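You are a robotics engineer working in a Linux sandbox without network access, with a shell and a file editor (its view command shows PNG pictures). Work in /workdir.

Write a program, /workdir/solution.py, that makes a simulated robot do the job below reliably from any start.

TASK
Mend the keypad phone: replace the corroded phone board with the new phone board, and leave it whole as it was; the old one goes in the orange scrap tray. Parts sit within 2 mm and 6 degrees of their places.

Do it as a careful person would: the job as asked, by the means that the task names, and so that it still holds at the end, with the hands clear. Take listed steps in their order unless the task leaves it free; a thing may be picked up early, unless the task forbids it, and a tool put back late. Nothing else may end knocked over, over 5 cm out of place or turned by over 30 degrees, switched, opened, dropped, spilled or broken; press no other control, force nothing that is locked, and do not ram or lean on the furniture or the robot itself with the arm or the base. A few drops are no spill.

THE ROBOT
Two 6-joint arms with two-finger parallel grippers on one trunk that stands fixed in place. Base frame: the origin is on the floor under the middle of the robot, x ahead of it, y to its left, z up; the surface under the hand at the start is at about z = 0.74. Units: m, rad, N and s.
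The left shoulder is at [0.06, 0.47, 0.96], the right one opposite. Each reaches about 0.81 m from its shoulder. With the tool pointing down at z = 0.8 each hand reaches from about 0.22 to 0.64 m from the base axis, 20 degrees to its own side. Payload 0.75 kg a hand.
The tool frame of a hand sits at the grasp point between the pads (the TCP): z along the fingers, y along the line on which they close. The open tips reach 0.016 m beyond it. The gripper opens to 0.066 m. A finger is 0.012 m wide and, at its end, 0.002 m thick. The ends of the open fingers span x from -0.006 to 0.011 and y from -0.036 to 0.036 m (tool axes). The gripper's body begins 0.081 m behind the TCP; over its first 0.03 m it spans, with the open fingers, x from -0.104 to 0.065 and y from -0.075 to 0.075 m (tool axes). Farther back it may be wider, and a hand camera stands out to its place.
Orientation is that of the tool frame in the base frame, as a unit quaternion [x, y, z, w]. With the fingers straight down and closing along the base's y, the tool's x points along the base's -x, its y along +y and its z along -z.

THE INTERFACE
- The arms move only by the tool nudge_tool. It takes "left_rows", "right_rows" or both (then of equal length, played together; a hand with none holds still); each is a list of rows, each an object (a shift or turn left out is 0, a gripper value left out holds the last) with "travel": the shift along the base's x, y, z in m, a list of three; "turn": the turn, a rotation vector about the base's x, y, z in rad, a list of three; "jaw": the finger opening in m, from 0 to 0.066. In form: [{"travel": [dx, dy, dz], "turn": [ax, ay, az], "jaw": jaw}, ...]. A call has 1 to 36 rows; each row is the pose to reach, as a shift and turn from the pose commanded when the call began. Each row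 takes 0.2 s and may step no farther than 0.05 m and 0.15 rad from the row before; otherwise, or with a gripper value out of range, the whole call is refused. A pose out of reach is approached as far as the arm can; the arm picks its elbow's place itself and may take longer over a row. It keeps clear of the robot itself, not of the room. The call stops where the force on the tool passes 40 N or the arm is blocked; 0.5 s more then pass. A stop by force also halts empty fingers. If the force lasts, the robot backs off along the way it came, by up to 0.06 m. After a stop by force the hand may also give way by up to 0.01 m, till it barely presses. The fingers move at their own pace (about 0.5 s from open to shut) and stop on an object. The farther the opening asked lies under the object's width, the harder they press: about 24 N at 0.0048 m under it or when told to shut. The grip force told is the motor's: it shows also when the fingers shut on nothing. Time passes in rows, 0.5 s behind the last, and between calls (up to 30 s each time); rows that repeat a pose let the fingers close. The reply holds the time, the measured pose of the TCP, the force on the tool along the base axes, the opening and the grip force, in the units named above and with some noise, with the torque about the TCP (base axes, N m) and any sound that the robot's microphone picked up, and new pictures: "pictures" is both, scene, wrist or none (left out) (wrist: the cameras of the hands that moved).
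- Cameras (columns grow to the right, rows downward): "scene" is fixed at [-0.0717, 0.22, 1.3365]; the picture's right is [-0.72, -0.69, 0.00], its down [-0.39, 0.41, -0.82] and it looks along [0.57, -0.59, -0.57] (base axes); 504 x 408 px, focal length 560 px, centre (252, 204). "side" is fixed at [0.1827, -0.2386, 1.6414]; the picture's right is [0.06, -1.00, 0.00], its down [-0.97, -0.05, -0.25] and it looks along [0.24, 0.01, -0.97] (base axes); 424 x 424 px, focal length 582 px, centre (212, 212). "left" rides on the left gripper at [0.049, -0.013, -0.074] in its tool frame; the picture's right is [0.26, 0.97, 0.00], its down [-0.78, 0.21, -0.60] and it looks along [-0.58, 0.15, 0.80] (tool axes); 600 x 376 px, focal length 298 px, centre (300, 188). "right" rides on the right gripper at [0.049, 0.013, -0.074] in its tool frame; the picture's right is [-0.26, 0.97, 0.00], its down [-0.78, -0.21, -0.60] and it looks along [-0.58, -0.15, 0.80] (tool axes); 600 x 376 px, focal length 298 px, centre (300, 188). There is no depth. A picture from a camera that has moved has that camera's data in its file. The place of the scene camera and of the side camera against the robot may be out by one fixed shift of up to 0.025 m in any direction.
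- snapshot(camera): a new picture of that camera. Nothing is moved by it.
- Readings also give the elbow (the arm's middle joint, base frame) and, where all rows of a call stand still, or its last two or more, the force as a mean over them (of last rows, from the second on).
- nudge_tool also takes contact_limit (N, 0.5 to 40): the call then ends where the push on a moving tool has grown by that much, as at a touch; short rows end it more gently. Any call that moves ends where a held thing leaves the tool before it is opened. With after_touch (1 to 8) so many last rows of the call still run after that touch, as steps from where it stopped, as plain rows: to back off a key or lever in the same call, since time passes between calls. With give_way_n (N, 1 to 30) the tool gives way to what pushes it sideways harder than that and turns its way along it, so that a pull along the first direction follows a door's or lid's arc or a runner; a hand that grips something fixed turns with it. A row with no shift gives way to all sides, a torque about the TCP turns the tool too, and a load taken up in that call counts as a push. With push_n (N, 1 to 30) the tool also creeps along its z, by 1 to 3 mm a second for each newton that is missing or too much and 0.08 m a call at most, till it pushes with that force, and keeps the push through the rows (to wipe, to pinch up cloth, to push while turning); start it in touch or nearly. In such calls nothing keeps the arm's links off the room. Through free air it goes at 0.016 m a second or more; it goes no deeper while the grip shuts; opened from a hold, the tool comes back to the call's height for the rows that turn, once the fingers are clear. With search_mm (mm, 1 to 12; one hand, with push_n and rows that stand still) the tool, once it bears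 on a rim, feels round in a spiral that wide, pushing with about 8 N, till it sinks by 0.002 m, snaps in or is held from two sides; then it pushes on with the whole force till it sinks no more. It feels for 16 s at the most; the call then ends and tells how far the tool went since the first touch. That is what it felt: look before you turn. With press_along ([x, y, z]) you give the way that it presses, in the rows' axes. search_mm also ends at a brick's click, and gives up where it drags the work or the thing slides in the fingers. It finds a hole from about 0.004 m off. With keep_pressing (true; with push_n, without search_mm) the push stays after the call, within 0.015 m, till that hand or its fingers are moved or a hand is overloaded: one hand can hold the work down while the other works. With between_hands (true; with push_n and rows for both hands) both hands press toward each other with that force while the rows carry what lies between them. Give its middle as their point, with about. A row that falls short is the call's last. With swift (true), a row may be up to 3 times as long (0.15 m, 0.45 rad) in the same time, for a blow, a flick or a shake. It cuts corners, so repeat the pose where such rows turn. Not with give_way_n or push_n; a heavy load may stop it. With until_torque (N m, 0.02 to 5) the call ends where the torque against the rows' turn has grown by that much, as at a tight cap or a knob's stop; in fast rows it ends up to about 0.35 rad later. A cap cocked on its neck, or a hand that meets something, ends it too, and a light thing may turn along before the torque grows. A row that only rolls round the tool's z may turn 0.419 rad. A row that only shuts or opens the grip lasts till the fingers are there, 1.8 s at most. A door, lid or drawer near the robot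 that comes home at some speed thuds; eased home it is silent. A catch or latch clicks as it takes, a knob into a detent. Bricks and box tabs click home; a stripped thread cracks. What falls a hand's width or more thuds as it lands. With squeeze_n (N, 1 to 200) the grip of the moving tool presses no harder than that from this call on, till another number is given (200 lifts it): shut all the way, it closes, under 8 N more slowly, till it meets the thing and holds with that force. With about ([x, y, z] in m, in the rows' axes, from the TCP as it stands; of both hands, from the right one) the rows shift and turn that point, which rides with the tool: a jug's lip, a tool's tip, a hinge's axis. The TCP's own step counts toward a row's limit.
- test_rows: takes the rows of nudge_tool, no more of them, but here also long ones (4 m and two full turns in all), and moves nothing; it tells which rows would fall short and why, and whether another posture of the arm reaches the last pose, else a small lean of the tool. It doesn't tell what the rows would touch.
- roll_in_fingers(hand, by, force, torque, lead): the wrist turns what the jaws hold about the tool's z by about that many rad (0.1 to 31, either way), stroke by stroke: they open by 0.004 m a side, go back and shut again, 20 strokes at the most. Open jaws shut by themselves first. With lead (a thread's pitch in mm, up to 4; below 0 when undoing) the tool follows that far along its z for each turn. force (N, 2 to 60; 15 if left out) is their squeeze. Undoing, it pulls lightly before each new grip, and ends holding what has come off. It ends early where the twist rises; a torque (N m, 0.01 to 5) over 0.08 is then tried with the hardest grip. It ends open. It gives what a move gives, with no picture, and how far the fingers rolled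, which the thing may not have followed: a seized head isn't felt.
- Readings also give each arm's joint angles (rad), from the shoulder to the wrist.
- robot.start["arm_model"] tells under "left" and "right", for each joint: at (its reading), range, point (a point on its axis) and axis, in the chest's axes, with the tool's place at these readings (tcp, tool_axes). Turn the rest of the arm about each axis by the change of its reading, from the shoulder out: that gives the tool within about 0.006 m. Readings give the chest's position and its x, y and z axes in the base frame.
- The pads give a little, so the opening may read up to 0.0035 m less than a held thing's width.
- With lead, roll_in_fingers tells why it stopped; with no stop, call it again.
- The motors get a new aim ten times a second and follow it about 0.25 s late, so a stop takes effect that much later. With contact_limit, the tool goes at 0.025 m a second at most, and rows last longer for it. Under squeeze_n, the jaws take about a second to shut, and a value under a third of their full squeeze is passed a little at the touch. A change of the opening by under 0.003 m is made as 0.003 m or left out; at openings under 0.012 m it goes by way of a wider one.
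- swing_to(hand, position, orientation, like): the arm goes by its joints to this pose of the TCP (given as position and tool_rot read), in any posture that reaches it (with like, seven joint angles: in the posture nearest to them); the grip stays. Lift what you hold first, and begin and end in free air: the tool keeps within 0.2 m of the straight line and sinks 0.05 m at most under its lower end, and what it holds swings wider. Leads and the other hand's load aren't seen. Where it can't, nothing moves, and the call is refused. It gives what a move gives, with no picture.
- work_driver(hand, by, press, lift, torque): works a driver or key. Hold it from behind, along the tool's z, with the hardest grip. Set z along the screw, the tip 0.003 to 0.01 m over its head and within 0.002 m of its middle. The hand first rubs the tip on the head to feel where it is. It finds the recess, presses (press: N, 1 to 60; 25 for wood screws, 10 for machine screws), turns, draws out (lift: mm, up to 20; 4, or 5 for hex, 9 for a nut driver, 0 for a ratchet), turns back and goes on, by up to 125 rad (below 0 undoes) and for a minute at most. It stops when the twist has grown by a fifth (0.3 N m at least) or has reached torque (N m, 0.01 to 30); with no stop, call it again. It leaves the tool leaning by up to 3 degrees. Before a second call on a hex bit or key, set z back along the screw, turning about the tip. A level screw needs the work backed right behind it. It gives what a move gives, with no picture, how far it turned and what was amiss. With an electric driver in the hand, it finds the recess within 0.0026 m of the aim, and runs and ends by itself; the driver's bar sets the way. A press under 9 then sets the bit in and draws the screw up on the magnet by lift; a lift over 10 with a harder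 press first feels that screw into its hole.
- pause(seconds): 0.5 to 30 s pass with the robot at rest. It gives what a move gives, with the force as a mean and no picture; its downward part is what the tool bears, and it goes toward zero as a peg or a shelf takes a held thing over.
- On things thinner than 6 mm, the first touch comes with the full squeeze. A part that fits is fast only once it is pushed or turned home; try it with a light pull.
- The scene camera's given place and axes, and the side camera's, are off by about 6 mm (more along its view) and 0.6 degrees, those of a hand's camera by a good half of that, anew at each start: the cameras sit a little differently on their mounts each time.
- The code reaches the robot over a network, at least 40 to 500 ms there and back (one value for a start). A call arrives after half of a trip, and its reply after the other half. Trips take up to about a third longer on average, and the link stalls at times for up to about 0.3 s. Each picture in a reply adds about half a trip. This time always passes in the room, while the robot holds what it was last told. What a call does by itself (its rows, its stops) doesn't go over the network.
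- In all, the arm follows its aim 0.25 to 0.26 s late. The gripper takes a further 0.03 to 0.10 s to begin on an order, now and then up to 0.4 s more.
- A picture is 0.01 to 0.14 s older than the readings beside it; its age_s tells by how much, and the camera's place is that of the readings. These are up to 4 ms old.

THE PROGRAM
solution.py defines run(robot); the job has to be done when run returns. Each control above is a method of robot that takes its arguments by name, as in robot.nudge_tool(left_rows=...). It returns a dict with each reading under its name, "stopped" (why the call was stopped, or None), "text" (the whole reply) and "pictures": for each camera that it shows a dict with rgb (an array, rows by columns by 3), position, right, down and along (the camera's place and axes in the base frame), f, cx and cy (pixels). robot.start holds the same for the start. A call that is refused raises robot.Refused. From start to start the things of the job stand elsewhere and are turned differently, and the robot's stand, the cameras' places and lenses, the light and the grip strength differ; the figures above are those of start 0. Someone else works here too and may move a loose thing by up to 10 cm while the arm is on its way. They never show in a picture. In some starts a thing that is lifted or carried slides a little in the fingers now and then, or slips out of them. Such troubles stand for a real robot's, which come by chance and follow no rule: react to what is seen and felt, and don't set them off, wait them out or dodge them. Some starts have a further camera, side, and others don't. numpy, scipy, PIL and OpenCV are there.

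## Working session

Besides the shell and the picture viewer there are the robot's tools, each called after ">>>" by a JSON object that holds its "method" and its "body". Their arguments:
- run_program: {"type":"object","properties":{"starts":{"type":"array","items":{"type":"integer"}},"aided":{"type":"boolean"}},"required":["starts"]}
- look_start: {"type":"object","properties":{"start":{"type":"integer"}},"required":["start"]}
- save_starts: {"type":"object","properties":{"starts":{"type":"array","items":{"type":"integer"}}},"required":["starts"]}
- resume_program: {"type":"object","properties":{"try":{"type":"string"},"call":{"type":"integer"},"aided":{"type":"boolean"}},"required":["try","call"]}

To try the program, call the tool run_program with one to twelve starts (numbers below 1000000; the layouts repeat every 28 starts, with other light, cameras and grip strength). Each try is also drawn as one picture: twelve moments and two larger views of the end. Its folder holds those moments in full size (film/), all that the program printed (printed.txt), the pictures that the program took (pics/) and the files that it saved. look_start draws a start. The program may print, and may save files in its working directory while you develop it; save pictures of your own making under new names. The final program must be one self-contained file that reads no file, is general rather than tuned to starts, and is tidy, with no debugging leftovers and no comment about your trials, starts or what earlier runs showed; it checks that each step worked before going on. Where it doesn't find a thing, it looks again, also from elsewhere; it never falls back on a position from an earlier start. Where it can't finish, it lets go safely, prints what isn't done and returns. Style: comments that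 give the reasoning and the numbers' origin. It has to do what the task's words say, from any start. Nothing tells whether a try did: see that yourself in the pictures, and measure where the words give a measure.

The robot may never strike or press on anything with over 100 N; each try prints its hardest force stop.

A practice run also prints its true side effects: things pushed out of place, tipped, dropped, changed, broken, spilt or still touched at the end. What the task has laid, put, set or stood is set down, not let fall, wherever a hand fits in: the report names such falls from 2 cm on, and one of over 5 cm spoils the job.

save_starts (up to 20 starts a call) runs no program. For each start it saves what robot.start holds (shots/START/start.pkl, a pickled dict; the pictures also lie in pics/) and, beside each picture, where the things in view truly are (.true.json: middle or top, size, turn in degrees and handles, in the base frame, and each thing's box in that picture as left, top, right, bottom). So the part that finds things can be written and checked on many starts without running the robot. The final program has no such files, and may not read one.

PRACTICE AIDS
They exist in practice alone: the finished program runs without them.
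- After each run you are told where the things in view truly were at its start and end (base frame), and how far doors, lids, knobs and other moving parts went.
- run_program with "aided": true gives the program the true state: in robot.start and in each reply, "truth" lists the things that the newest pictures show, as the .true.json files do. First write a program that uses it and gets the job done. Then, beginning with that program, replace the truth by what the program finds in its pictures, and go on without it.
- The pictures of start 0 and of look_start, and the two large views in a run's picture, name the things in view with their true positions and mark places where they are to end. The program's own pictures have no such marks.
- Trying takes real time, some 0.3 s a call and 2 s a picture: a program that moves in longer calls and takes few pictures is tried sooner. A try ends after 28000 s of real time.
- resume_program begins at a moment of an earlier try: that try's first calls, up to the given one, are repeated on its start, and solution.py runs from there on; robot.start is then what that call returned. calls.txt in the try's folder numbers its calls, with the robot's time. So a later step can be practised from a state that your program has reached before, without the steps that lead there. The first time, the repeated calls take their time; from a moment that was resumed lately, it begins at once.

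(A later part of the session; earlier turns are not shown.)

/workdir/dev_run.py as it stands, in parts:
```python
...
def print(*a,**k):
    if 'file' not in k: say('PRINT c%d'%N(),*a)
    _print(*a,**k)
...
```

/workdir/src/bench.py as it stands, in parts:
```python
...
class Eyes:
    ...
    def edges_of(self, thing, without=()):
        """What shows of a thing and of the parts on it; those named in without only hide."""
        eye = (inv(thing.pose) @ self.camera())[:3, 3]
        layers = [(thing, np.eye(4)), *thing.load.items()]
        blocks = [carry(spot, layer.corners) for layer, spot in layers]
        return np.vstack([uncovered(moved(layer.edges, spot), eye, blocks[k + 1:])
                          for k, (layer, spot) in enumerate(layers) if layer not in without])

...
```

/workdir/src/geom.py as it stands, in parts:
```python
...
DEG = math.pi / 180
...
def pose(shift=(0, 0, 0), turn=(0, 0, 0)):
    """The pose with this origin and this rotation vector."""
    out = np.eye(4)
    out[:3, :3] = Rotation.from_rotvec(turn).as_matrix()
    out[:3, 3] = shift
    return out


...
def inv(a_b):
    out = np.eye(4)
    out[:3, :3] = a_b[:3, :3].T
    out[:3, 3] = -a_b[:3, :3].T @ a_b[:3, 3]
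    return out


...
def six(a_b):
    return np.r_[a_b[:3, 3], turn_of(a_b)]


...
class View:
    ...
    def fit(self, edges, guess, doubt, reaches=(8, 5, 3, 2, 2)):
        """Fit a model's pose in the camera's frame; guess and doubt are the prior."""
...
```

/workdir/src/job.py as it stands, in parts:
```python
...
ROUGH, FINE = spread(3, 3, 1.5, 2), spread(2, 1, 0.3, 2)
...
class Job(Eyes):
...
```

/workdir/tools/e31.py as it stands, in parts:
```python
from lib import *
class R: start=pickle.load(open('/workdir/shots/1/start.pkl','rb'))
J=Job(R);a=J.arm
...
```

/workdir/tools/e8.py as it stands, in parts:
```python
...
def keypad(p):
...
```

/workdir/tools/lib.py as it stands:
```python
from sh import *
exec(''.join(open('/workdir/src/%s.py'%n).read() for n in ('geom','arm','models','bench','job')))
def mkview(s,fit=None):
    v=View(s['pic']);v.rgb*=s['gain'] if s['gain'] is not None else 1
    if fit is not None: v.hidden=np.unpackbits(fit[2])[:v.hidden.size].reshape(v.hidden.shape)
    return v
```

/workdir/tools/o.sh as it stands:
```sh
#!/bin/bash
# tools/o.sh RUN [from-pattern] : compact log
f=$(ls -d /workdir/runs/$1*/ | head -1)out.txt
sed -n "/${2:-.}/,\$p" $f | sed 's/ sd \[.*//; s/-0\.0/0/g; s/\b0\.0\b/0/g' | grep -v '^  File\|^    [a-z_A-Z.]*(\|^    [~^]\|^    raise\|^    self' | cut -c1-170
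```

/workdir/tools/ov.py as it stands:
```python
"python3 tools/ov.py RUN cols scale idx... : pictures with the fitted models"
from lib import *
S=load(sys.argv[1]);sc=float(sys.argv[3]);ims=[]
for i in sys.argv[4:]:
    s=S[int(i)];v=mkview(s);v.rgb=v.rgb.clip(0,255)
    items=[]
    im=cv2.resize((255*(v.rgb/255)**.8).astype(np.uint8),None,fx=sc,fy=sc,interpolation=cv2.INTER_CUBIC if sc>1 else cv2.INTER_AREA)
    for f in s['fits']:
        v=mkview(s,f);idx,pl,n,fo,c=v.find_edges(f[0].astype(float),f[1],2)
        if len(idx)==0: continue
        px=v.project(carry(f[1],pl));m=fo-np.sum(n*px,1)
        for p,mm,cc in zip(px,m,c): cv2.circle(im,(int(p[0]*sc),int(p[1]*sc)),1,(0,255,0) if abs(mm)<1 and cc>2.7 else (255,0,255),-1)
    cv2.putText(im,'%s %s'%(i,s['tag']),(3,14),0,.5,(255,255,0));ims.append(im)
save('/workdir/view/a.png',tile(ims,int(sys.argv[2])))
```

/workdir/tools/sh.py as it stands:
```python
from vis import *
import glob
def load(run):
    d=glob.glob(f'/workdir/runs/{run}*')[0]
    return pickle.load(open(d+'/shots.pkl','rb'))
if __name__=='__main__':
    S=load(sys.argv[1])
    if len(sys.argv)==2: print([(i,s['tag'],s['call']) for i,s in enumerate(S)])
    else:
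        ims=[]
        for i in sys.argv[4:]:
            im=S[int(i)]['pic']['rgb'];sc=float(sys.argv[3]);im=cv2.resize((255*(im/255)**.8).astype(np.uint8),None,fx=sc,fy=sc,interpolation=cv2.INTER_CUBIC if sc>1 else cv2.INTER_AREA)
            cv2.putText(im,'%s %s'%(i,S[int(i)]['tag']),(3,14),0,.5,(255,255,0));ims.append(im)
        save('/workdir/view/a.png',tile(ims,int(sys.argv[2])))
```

```bash
cd /workdir && python3 tools/ov.py 021_start1 3 1 44 45 46 48 50 52 58 60 63; tools/o.sh 021_start1 "STEP 5" | head -24 | cut -c1-150
```

```text
STEP 5 new board
    move c223 travel<visit<locate [0 0 50.2|0 0 0] err [0.5 -2.0 -3.3|-0.3 0.4 0.1] b 0.4 w 51.3
    move c224 travel<visit<locate [6.6 -105.1 3.3|1.4 -0.9 5.2] err [-3.1 -3.5 -20.6|-1.6 1.5 -0.4] b 0.1 w 51.3
  #40 c225 measure<spot<visit new board 266 0.99  d [6.1 9.0 4.0|0.2 0.4 -0.6] hand [-9.4 -12.4 38.4|-1.7 1.2 0.2]
    move c226 pick [9.0 12.7 -27.7|1.7 -1.2 -0.2] err [-1.6 0.6 0.2|0 0.1 0.2] b -0.7 w 51.3
  #41 c227 measure<sight<pick new board 268 0.97  d [-0.8 0.2 0.3|0 -0.1 -0.1] hand [-0.9 0.5 10.5|0 0.2 0.3]
    settle 5 calls [-0.9 0.4 1.8|0 0.2 0.3] -> [-0.2 0.3 -1.1|0 -0.1 0.2] b 0.2
    move c233 pick [0.2 -0.3 -6.1|0 0.1 -0.2] err [-2.5 -0.5 -3.2|-0.2 0.6 0.1] b -1.0 w 51.3
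    settle 7 calls [-2.5 -0.5 -1.7|-0.2 0.6 0.1] -> [-0.5 0 -0.3|-0.2 0 0.2] b 0
  #42 c242 measure<sight<pick new board 260 0.94  d [0.3 0 0|0 0 0] hand [-0.6 0.1 -0.5|-0.2 0 0.2]
    jaws c243 [-1.1 -0.4 0.1|-0.1 0.3 0] w 42.2 g 13.4 b 0.1
    move c244 pick [0 0 4.0|0 0 0] err [-2.7 -1.2 -3.3|-0.5 0.6 0] b -0.8 w 42.2
    move c245 pick [2.7 1.2 7.3|0.5 -0.6 0] err [0.5 1.4 2.2|0.2 0 0.1] b -1.8 w 42.2
  #43 c246 check_hold<look<pick new board 246 0.95  d [-1.2 -0.3 0.3|-0.1 0 0] hand [-0.5 -0.1 -0.7|-0.2 0.3 0.2]
    move c247 travel<visit<fit_in [0 0 32.5|0 0 0] err [0.1 0.5 -0.4|0.2 -0.3 0] b -1.6 w 42.2
    move c248 travel<visit<fit_in [9.9 -154.5 0.4|-0.5 0 -5.7] err [0.3 0.4 0.6|0 -0.3 -0.1] b 0 w 42.2
  #44 c249 check_hold<look<visit new board 249 0.96  d [0.1 0 0.2|0.1 -0.1 0] hand [-0.7 -0.1 -0.9|-0.3 0.4 0.2]
  #44 c249 measure<spot<visit phone 95 0.88  d [5.0 2.6 0.4|-3.2 0.1 0.2] hand [20.3 -60.2 50.4|3.2 0.2 -0.1]
    move c250 travel<fit_in [0 0 3.1|0 0 0] err [-2.3 -0.7 -2.1|-0.3 0.6 0] b -1.8 w 42.2
    move c251 travel<fit_in [-18.1 62.8 2.1|-3.1 -0.1 0.3] err [-0.3 2.3 3.5|0.6 -0.4 0.1] b -0.8 w 42.2
    move c252 fit_in [0.3 -2.3 -12.0|-0.6 0.4 -0.1] err [1.3 -1.1 -0.9|-0.3 0.1 -0.3] b -0.9 w 42.2
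  #45 c253 check_hold<look<see_seat new board 240 0.93  d [-0.2 -0.1 -0.2|-0.1 0.1 -0.1] hand [-0.5 0 -0.6|-0.2 0.3 0.2]
  #45 c253 measure<see_seat<line_up phone 42 0.49 BAD d [-1.1 -1.5 -1.0|0.1 0.1 1.7] hand [-2.7 0.5 45.1|-0.7 0.4 -1.8]
PRINT c253 the seat of the new board is not seen
```

View /workdir/view/a.png

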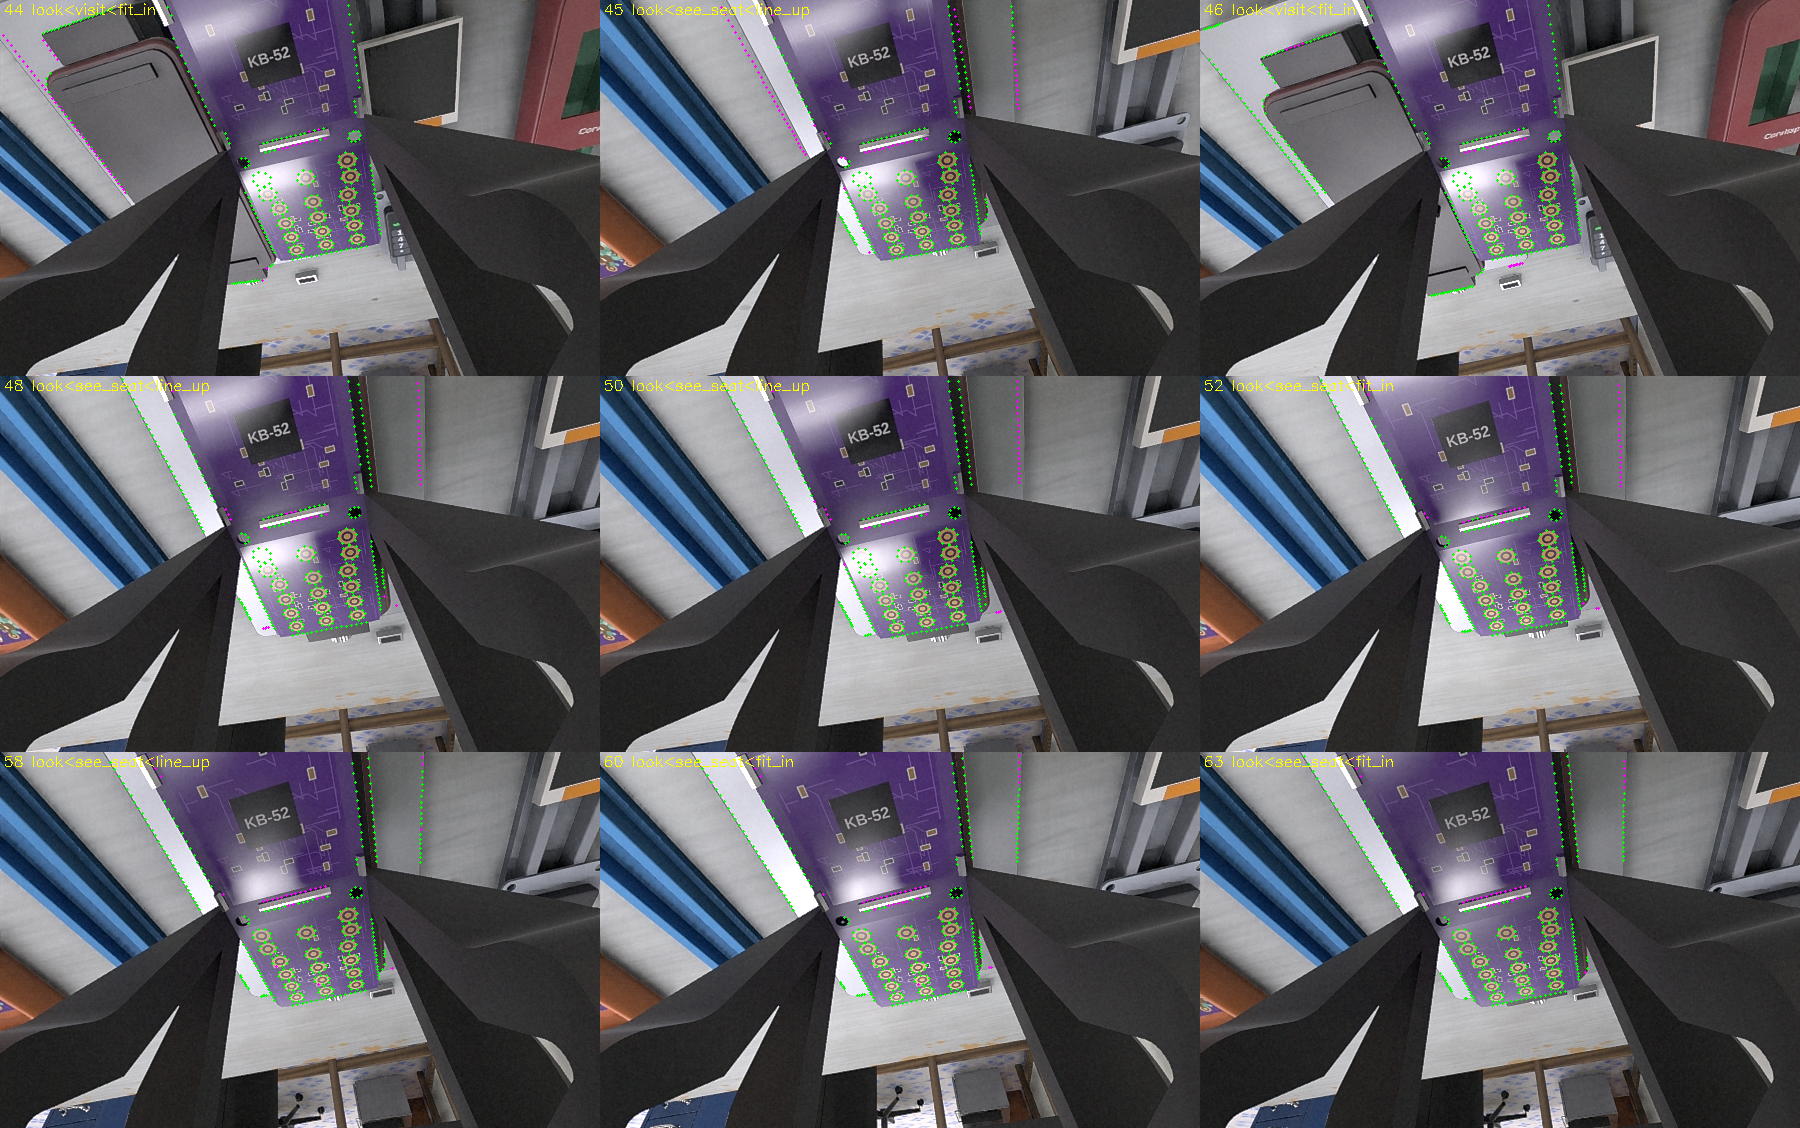

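```bash
cd /workdir && tools/o.sh 021_start4 | sed -n '2,3p'| cut -c1-150; tools/o.sh 021_start4 "STEP 5" | grep  "SEATED\|PRINT\|STEP\|!!" | cut -c1-110; python3 - <<'E'
import pickle,re
for r in ('1','2','3'):
    L=pickle.load(open(f'/workdir/runs/021_start{r}/log.pkl','rb'))
    n=0
    for i,(nm,k,rep) in enumerate(L):
        if rep.get('stopped') or 'reach' in rep['text']:
            n+=1
            if n<3: print(r,i+1,re.sub(r'\s+',' ',rep['text'])[:330])
E
tools/o.sh 021_start3 | grep -A6 '!!' | cut -c1-140 | head -20
```

```text
  mount 88 [0 -1.6 -2.9|0 0 0.1]
  #0 c3 measure<survey<prepare phone 397 0.97  d [-24.9 55.7 -3.5|-1.0 1.7 4.7] hand [-74.5 -51.9 187.9|1.0 -1.4 -4.6]
STEP 5 new board
  SEATED False held 5.03 new board [-0.3 -0.7 4.1|0.3 -0.8 -0.1]
  SEATED False held 4.56 new board [-1.2 -0.2 4.4|0 0.2 -0.1]
  SEATED False held 4.62 new board [1.6 0.2 4.2|0.6 -0.2 -0.1]
  SEATED False held 4.59 new board [-1.2 -0.1 4.3|0.3 -0.2 0.1]
  SEATED False held 5.12 new board [-0.5 0.1 4.1|0.2 -0.9 0]
  SEATED False held 4.39 new board [0.2 -0.4 4.3|0 0 -0.1]
  SEATED False held 4.74 new board [1.9 0.4 4.5|-0.3 0.1 0.3]
  SEATED False held 7.26 new board [-1.3 -0.1 3.9|0 -3.2 0]
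PRINT c328 the new board does not go into its seat
  SEATED False held 4.96 new board [-0.6 0.4 4.8|-0.4 0 0.1]
  SEATED False held 5.14 new board [0.5 0.8 4.8|0 -0.3 0.2]
  SEATED True held 0.29 new board [0.5 -0.4 0.1|0.4 0.1 0.1]
  SEATED True free 0.15 new board [0.1 -0.3 -0.1|0.5 0 0.1]
STEP 6 screen
  SEATED True held 0.43 screen [0.7 0.1 0|-0.7 -0.5 0.1]
  SEATED True free -0.20 screen [0.7 -0.5 -0.3|-0.1 -0.2 0]
STEP 7 earpiece
  SEATED True held -0.26 earpiece [-0.2 -0.3 -0.3|-0.2 0.6 0.9]
  SEATED True free -0.27 earpiece [0.1 -0.2 -0.4|-0.2 0.6 0.9]
STEP 8 keypad
  SEATED False held 1.73 keypad [-0.6 -0.9 1.0|-0.5 -1.2 0]
  SEATED False held 4.50 keypad [1.4 1.8 2.3|0.5 -4.1 -0.3]
  SEATED False held 2.42 keypad [-0.2 -0.5 1.5|0.1 -1.8 -0.6]
  SEATED False held 1.32 keypad [-0.4 -0.5 0.9|-0.2 -0.6 -0.4]
  SEATED False held 4.50 keypad [-0.6 1.1 3.3|-0.1 -2.4 -0.1]
  SEATED False held 1.97 keypad [-0.4 -1.0 1.6|-1.0 -0.1 0]
  SEATED True held 0.56 keypad [-0.4 -1.0 0.3|-0.3 0.3 -0.3]
  SEATED False free 1.99 keypad [-0.3 -0.8 0.8|2.3 0.7 0.2]
PRINT c635 the keypad does not lie in its seat
  SEATED False held 1.19 keypad [-0.5 -0.7 0.2|-0.9 -1.4 0.2]
  SEATED False held 4.40 keypad [1.9 2.3 1.8|1.1 -4.5 -0.2]
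  SEATED True held 0.63 keypad [-0.3 -0.6 0.4|-0.2 0.5 0.3]
  SEATED False free 1.82 keypad [-0.2 -1.1 0.8|2.0 0.6 0.2]
PRINT c743 the keypad does not lie in its seat
  SEATED False held 3.96 keypad [-0.3 0 2.3|0.3 -3.1 -0.1]
  SEATED False held 3.83 keypad [-0.6 -0.3 2.6|0.2 -2.5 -0.3]
  SEATED False held 3.42 keypad [-0.5 -0.4 2.2|-0.1 -2.3 -0.3]
  SEATED True held 1.00 keypad [-0.2 -0.6 0.8|-0.1 0.4 -0.8]
  SEATED False free 2.31 keypad [-0.1 -0.8 0.9|3.3 0.5 0.6]
PRINT c831 the keypad does not lie in its seat
  SEATED True held 0.01 keypad [-0.3 -1.2 -0.2|0.2 -0.3 0.4]
  SEATED True free 0.73 keypad [-0.1 -1.2 0.3|1.0 0 0.7]
STEP 9 front cover
   !! 909 snap None
  SEATED True free 0.52 front cover [0 -0.3 -0.3|0.8 -0.5 1.1]
PRINT c914 calls 914 pics 188
2 258 clock: 308.1 left_position: [0.2795, 0.2189, 1.0064] left_tool_rot: [0.003, 1.0, 0.003, -0.003] left_ft_force: [-0.1, -0.1, 0.0] left_ft_torque: [-0.02, 0.0, 0.05] left_width: 0.0659 left_grasp_force: 0.1 left_joint angles: [0.85, -0.063, 0.0, 1.824, 0.003, 1.389, 0.843] left_elbow: [0.087, 0.439, 1.2629] right_position: [0.4653
2 260 clock: 309.0 left_position: [0.2795, 0.2189, 1.0064] left_tool_rot: [0.003, 1.0, 0.003, -0.003] left_ft_force: [-0.2, -0.3, -0.8] left_ft_torque: [0.0, 0.0, -0.01] left_width: 0.0659 left_grasp_force: 0.1 left_joint angles: [0.85, -0.063, 0.0, 1.824, 0.003, 1.389, 0.843] left_elbow: [0.087, 0.439, 1.2629] right_position: [0.4646
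3 273 clock: 390.7 left_position: [0.2807, 0.2208, 1.0075] left_tool_rot: [0.002, 1.0, 0.003, -0.003] left_ft_force: [-1.6, -0.2, 0.3] left_ft_torque: [0.0, -0.02, 0.02] left_width: 0.0659 left_grasp_force: 0.1 left_joint angles: [0.846, -0.065, 0.0, 1.824, 0.0, 1.393, 0.843] left_elbow: [0.0861, 0.44, 1.263] right_position: [0.4792, 
3 279 clock: 400.0 left_position: [0.2807, 0.2208, 1.0075] left_tool_rot: [0.002, 1.0, 0.003, -0.003] left_ft_force: [-0.5, 0.3, -0.1] left_ft_torque: [-0.02, -0.02, -0.03] left_width: 0.0659 left_grasp_force: 0.0 left_joint angles: [0.846, -0.065, 0.0, 1.824, 0.0, 1.393, 0.843] left_elbow: [0.0861, 0.44, 1.263] right_position: [0.476
   !! 22 pop None
    move c22 pick [0 0 4.0|0 0 0] err [0.3 0.2 0.9|-0.1 -0.1 0] b -0.8 w 51.1
    move c23 pick [-0.3 -0.2 3.1|0.1 0.1 0] err [-0.6 -0.4 -1.6|-0.2 0.1 0] b -1.0 w 51.1
  #5 c24 check_hold<look<pick front cover 135 1.00  d [0 0.1 0.1|0.2 0 0] hand [0.4 -0.1 -0.2|-0.4 0 0]
    move c25 travel<visit<park [0 0 13.1|0 0 0] err [0.2 0.7 0.1|0.2 -0.1 0.1] b -1.9 w 51.1
    move c26 travel<visit<park [-16.2 -176.2 -0.1|-0.3 -0.1 -0.2] err [0.8 -0.1 3.1|0.1 -0.3 -0.2] b -0.3 w 51.1
  #6 c27 check_hold<look<visit front cover 135 1.00  d [0 0 -0.1|0 0 0] hand [0.4 -0.1 -0.1|-0.4 0 0]
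--
   !! 273 None stopped in row 7 (right hand): the force on the tool passed its limit at 54 N (the readings are from after the stop); the com
PRINT c273 a move was stopped: stopped in row 7 (right hand): the force on the tool passed its limit at 54 N (the readings are from after th
    move c275 travel<visit<park [0 0 18.9|0 0 0] err [0 -0.1 -0.9|-0.3 0.4 0.6] b -1.9 w 40.7
    move c276 travel<visit<park [29.1 -53.9 0.9|0.2 0.3 0.8] err [-1.3 -0.9 -0.2|0.3 -0.2 -0.3] b -0.9 w 40.7
  #62 c277 check_hold<look<visit old board 46 0.39 BAD d [-1.2 0.6 0|0 -0.7 0.1] hand [1.3 -0.7 0.1|0.5 0.6 -0.3]
  #62 c277 check_hold<look<visit old board 102 0.90  d [-0.3 0.7 5.0|12.1 1.1 -0.1] hand [0.5 -1.8 -4.5|-11.5 -1.2 0]
  #62 c277 measure<spot<visit scrap tray 62 0.79  d [-6.4 0.3 -2.5|-0.2 -0.3 -0.3] hand [30.7 -56.1 69.8|0.9 -0.5 -0.2]
--
   !! 279 None stopped in row 7 (right hand): the force on the tool passed its limit at 40 N (the readings are from after the stop); the com
PRINT c279 a move was stopped: stopped in row 7 (right hand): the force on the tool passed its limit at 40 N (the readings are from after th
    jaws c281 [3.4 -8.5 -0.1|-0.3 0.3 -0.7] w 52.2 g 0.1 b 1.1
    move c282 travel<recover [0 0 34.4|0 0 0] err [-2.5 -3.3 -2.3|-0.4 1.0 -0.4] b -1.3 w 51.8
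```

```bash
cd /workdir && tools/o.sh 021_start4 "STEP 8" | grep -v "check_hold\|settle\|travel" | sed -n '12,50p' | cut -c1-140; tools/o.sh 021_start4 "STEP 8" | grep "check_seat" | cut -c1-140;  tools/o.sh 021_start4 "STEP 1" | grep "keypad" | head -3| cut -c1-140
```

```text
  #106 c514 measure<see_seat<line_up phone 205 0.94  d [0.1 -0.2 0.1|0.1 0.1 -0.1] hand [-28.8 -0.3 50.7|0 -0.4 -0.1]
  OFF c514 keypad [-0.2 -0.3 8.7|-0.2 -0.2 0.1] b -0.9
  #107 c528 measure<see_seat<line_up phone 233 0.94  d [0.2 0.3 -0.2|0 -0.1 -0.9] hand [-28.9 -0.4 46.3|-0.1 0.5 0.7]
  OFF c528 keypad [-0.4 -0.4 4.3|-0.1 0.6 0.8] b -0.7
  #108 c534 measure<see_seat<line_up phone 230 0.93  d [0.2 0.1 0.1|0 -0.2 0.1] hand [-28.9 0.3 47.0|0 0.4 -0.1]
  OFF c534 keypad [-0.4 0.3 5.1|-0.1 0.6 0] b -0.5
    sink c535 3.6 [-0.6 -0.6 -1.3|-0.1 0.2 -0.2] b 2.7 [-0.57 -1.22  2.94]
    sink c536 1.5 [0 -0.3 -0.5|0 0.1 0] b 1.9 [-0.2  -1.31  2.2 ]
    sink c537 2.5 [0.5 -0.1 -1.2|0 -0.1 0] b 3.3 [ 0.91 -0.21  2.86]
    sink c538 2.8 [-0.2 -0.4 -1.0|-0.1 0.1 0.1] b 4.4 [ 0.45 -0.87  4.25]
  #109 c539 measure<see_seat<fit_in phone 230 0.92  d [-0.1 -0.4 0.4|-0.2 -0.1 0] hand [-29.1 -0.9 42.7|0 0.9 -0.2]
  OFF c539 keypad [-0.6 -0.9 1.0|-0.5 -1.2 0] b 4.4
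  SEATED False held 1.73 keypad [-0.6 -0.9 1.0|-0.5 -1.2 0]
  #110 c540 measure<see_seat<line_up phone 234 0.93  d [0.1 -0.2 0|-0.2 -0.1 0] hand [-29.2 -0.8 42.8|0.2 1.0 -0.3]
  OFF c540 keypad [-0.6 -0.8 1.0|-0.3 -1.4 0] b 4.4
    move c541 line_up<fit_in [0 0 5.0|0 0 0] err [-1.3 -1.0 -2.5|-0.2 0.2 -0.1] b -1.0 w 34.3
  #111 c550 measure<see_seat<line_up phone 230 0.94  d [0 0.6 -0.6|0.1 0.1 -0.1] hand [-28.9 -0.2 47.4|0.2 2.2 -0.2]
  OFF c550 keypad [-0.3 -0.2 5.6|-0.3 -0.3 0.1] b -0.3
  #112 c561 measure<see_seat<line_up phone 234 0.95  d [0.1 -0.2 0.2|0.1 0 -0.1] hand [-28.8 0.6 47.2|0.5 2.4 -0.2]
  OFF c561 keypad [-0.2 0.6 5.5|0.1 -0.2 0] b -0.4
    sink c562 4.0 [0.6 0.7 -1.7|0.1 -0.1 0] b 2.4 [-1.67 -0.27  2.89]
    sink c563 1.5 [1.0 0.2 -0.6|0 -0.3 0] b 2.2 [-1.3  -0.92  2.82]
    sink c564 2.4 [0 0 -0.5|0 0 0] b 3.0 [-2.15 -1.24  3.94]
    sink c565 3.4 [0.1 0 -0.5|0 0 0] b 4.5 [-2.66 -1.84  6.02]
  #113 c566 measure<see_seat<fit_in phone 238 0.95  d [0.4 -0.4 0.2|0 -0.2 0.1] hand [-27.3 1.8 43.7|0.7 2.1 -0.4]
  OFF c566 keypad [1.4 1.8 2.3|0.5 -4.1 -0.3] b 4.5
  SEATED False held 4.50 keypad [1.4 1.8 2.3|0.5 -4.1 -0.3]
  #114 c567 measure<see_seat<line_up phone 234 0.94  d [0.1 0 -0.1|0 -0.1 0] hand [-27.3 1.8 43.8|0.7 2.1 -0.3]
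  OFF c567 keypad [1.4 1.8 2.3|0.6 -4.5 -0.2] b 4.5
    move c568 line_up<fit_in [0 0 3.7|0 0 0] err [0.2 0.7 -1.5|0.1 -0.1 0] b -2.0 w 34.3
  #115 c572 measure<see_seat<line_up phone 230 0.94  d [-0.4 0.8 -0.1|0.1 0.1 -0.2] hand [-28.1 -0.5 46.4|0 6.4 -0.3]
  OFF c572 keypad [0.7 -0.5 4.8|0.1 -0.4 -0.2] b -0.3
  #116 c574 measure<see_seat<line_up phone 237 0.95  d [-0.1 0 0.2|0.1 0.1 -0.1] hand [-28.3 0.2 46.4|-0.1 6.3 -0.1]
  OFF c574 keypad [0.4 0.3 4.9|0 -0.6 0.1] b -0.5
    sink c575 3.4 [-0.4 -0.5 -2.0|0 0.2 -0.2] b 2.7 [-1.73 -2.15  3.78]
    sink c576 1.5 [0 -0.1 -0.1|0 0 0] b 2.6 [-2.35 -2.55  3.91]
    sink c577 2.9 [-0.1 -0.5 -0.9|-0.1 0.3 0] b 4.4 [-1.23 -1.58  4.94]
  #117 c578 measure<see_seat<fit_in phone 235 0.93  d [0.1 -0.3 0.6|0 -0.1 0.2] hand [-29.0 -0.5 42.8|-0.2 7.0 -0.5]
  OFF c578 keypad [-0.2 -0.5 1.5|0.1 -1.8 -0.6] b 4.4
  #131 c635 measure<see_seat<check_seat phone 271 0.91  d [0.2 0.7 -1.2|0.2 -0.1 -0.7] hand [-30.4 -4.0 52.8|-1.8 14.3 0.5]
  #131 c635 measure<check_seat<fit_in keypad 293 0.98  d [0.1 0.2 0.5|2.6 0.4 0.5] hand [-1.2 -2.9 9.9|-4.1 13.6 -0.1]
  #150 c743 measure<see_seat<check_seat phone 272 0.93  d [0 0.3 -0.9|0.1 -0.1 -0.2] hand [-27.5 -1.8 54.6|-1.9 8.4 0.1]
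  #150 c743 measure<check_seat<fit_in keypad 283 0.99  d [0.1 -0.4 0.5|2.2 0.1 -0.1] hand [1.6 -0.3 11.6|-3.8 7.9 -0.3]
  #169 c831 measure<see_seat<check_seat phone 256 0.89  d [0.3 0.5 -1.2|0.2 -0.1 -2.3] hand [-31.4 -2.7 50.6|-3.1 12.3 1.4]
  #169 c831 measure<check_seat<fit_in keypad 284 0.99  d [0.1 -0.2 0.1|3.4 0.1 1.4] hand [-2.3 -1.4 7.6|-6.3 11.8 0.5]
  #178 c870 measure<see_seat<check_seat phone 267 0.90  d [0 0.4 -0.3|0.1 -0.4 -0.1] hand [-29.5 -1.9 54.6|-0.4 1.1 1.0]
  #178 c870 measure<check_seat<fit_in keypad 285 0.99  d [0.2 0 0.5|0.9 0.3 0.4] hand [-0.4 -0.5 12.1|-1.4 1.1 0.3]
  #187 c913 measure<see_seat<check_seat phone 173 0.67  d [-0.1 0.1 0.2|-0.1 0 0.2] hand [0.3 -0.7 49.7|-1.2 0.9 0.3]
  #187 c913 measure<check_seat<fit_in front cover 197 1.00  d [-0.8 0 1.8|0.4 -0.2 0.3] hand [0.4 -0.2 10.5|-1.9 1.4 -0.7]
STEP 1 keypad
  #8 c40 measure<locate<pick keypad 293 0.99  d [0 0 -0.2|0.2 0.1 0] hand [0.9 -3.1 28.4|-0.3 -0.1 -0.4]
  #9 c42 measure<sight<pick keypad 292 0.99  d [0 0 0.1|0.1 0 0] hand [1.4 0.8 9.6|-0.2 -0.4 0.3]
```

```bash
cd /workdir && cat > tools/e32.py <<'E'
from lib import *
class R: start=pickle.load(open('/workdir/shots/1/start.pkl','rb'))
J=Job(R)
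def s6(T): s=six(T);return '[%s|%s]'%(' '.join('%.1f'%v for v in s[:3]*1e3),' '.join('%.1f'%v for v in s[3:]/DEG))
def layer(v,P,load,which):
    J.phone.load={p:p.seat for p in load};J.phone.pose=P;J.camera=lambda:np.eye(4)
    e=J.edges_of(J.phone,without=[t for t in (J.phone,*load) if t not in which])
    f=v.fit(e,P,FINE,reaches=(6,4,3,2,2));return f
for run,idx,load in [('021_start%d'%k,None,(J.old,J.screen,J.earpiece,J.keypad)) for k in (1,2,3,4)]+[('021_start4',(106,108,112,116,117,131,150,178),(J.new,J.screen,J.earpiece,J.keypad))]:
    S=load_(run) if 0 else pickle.load(open(glob.glob(f'/workdir/runs/{run}*')[0]+'/shots.pkl','rb'))
    if idx is None: idx=[i for i,s in enumerate(S) if s['tag'].startswith('look<sight<pick') and len(s['fits'])==2 and len(s['fits'][1][0])>280 and i<14][:2]
    for i in idx:
        s=S[i];fs=s['fits']
        pf,kf=(fs[0],fs[1]) if 'sight' in s['tag'] or 'check_seat' in s['tag'] else (fs[-1],fs[-2])
        v=mkview(s,pf);ld=load if pf is fs[0] else load[:3]
        o=[]
        for w in ([J.phone],[load[0]],[J.screen]):
            f=layer(v,pf[1],ld,w);o.append('%d %.2f %s'%(f.hits,f.share,s6(inv(f.pose@J.keypad.seat)@kf[1])))
        print(run[-1],i,' '.join(o))
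E
cd tools; python3 e32.py
```

```text
1 3 110 0.57 [31.4 -1.4 -6.3|0.4 -0.2 0.1] 0 0.00 [28.7 0.1 -2.6|0.0 -0.0 -0.1] 83 0.43 [27.6 0.7 -0.9|-0.1 -0.0 -0.1]
1 4 88 0.51 [29.7 0.3 -3.6|0.0 -0.0 -0.2] 0 0.00 [28.7 0.0 -2.7|0.1 -0.1 -0.1] 101 0.53 [27.5 0.6 -1.2|0.0 -0.1 -0.2]
2 3 96 0.51 [31.6 -1.3 -6.2|0.6 -0.2 0.1] 0 0.00 [28.9 0.0 -2.6|0.1 0.0 -0.1] 102 0.53 [27.6 0.8 -0.9|-0.0 0.0 -0.1]
2 4 86 0.51 [29.9 0.4 -3.7|0.1 0.1 -0.2] 0 0.00 [28.9 0.0 -2.6|0.1 0.0 -0.1] 99 0.52 [27.7 0.7 -1.3|0.0 0.1 -0.3]
3 3 95 0.52 [28.5 -1.5 -5.7|0.3 0.2 0.3] 0 0.00 [28.7 0.0 -2.6|-0.0 0.1 -0.1] 70 0.37 [27.7 0.7 -0.6|-0.1 0.0 0.0]
3 4 86 0.48 [29.8 0.3 -3.7|-0.0 0.1 -0.2] 0 0.00 [28.8 0.0 -2.6|0.0 -0.0 -0.1] 80 0.42 [27.7 0.7 -1.1|-0.0 -0.0 -0.3]
4 3 109 0.59 [30.8 -1.2 -5.7|0.7 -0.1 -0.1] 0 0.00 [28.8 0.0 -2.8|0.2 -0.1 0.0] 89 0.47 [27.6 0.7 -0.8|0.1 -0.2 -0.1]
4 4 104 0.62 [33.7 -1.5 -5.8|0.6 -0.3 0.1] 0 0.00 [29.0 0.1 -3.0|0.2 -0.2 -0.0] 97 0.51 [27.4 0.8 -1.1|0.1 -0.2 0.0]
4 106 118 0.93 [-2.5 0.3 8.9|-0.5 0.1 0.1] 40 0.77 [-0.2 -0.2 7.6|-0.2 -0.1 0.1] 130 1.00 [-0.6 0.3 8.5|-0.3 -0.2 -0.2]
4 108 120 0.90 [-0.5 1.7 4.8|-0.4 1.1 -0.9] 38 0.69 [-0.5 1.0 4.2|-0.1 0.7 -0.5] 159 1.00 [-0.7 0.6 4.9|-0.3 0.8 0.1]
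4 112 108 0.84 [-0.2 1.6 5.1|-0.2 -0.0 -0.7] 43 0.74 [-0.2 1.4 4.5|0.1 -0.1 -0.5] 159 1.00 [-0.6 0.9 5.2|-0.1 -0.1 0.2]
4 116 139 0.91 [0.5 1.5 4.1|-0.8 -0.3 -0.9] 40 0.70 [0.3 1.1 4.0|-0.1 -0.5 -0.5] 160 1.00 [-0.2 0.6 4.7|-0.2 -0.5 0.3]
4 117 128 0.89 [-0.3 0.6 1.3|-0.6 -1.5 -1.5] 44 0.83 [-0.3 0.3 0.6|0.1 -1.7 -1.0] 168 1.00 [-0.5 -0.1 1.2|0.0 -1.7 -0.5]
4 131 183 0.88 [-0.4 0.2 0.1|1.5 0.5 -1.0] 52 0.88 [-0.5 -0.1 -0.5|2.3 0.8 -0.0] 191 1.00 [-0.9 -0.3 0.7|2.1 0.7 0.1]
4 150 158 0.86 [0.3 -0.1 -0.0|1.3 0.4 -0.2] 55 0.93 [-0.3 -0.2 -0.4|2.0 0.6 -0.1] 191 1.00 [-0.7 -0.4 0.5|1.8 0.5 -0.1]
4 178 163 0.95 [0.0 0.3 -0.2|0.8 0.2 -1.3] 55 0.93 [-0.4 -0.2 -0.8|1.0 0.0 0.2] 191 1.00 [-0.4 -0.6 0.1|0.9 0.1 0.6]
```

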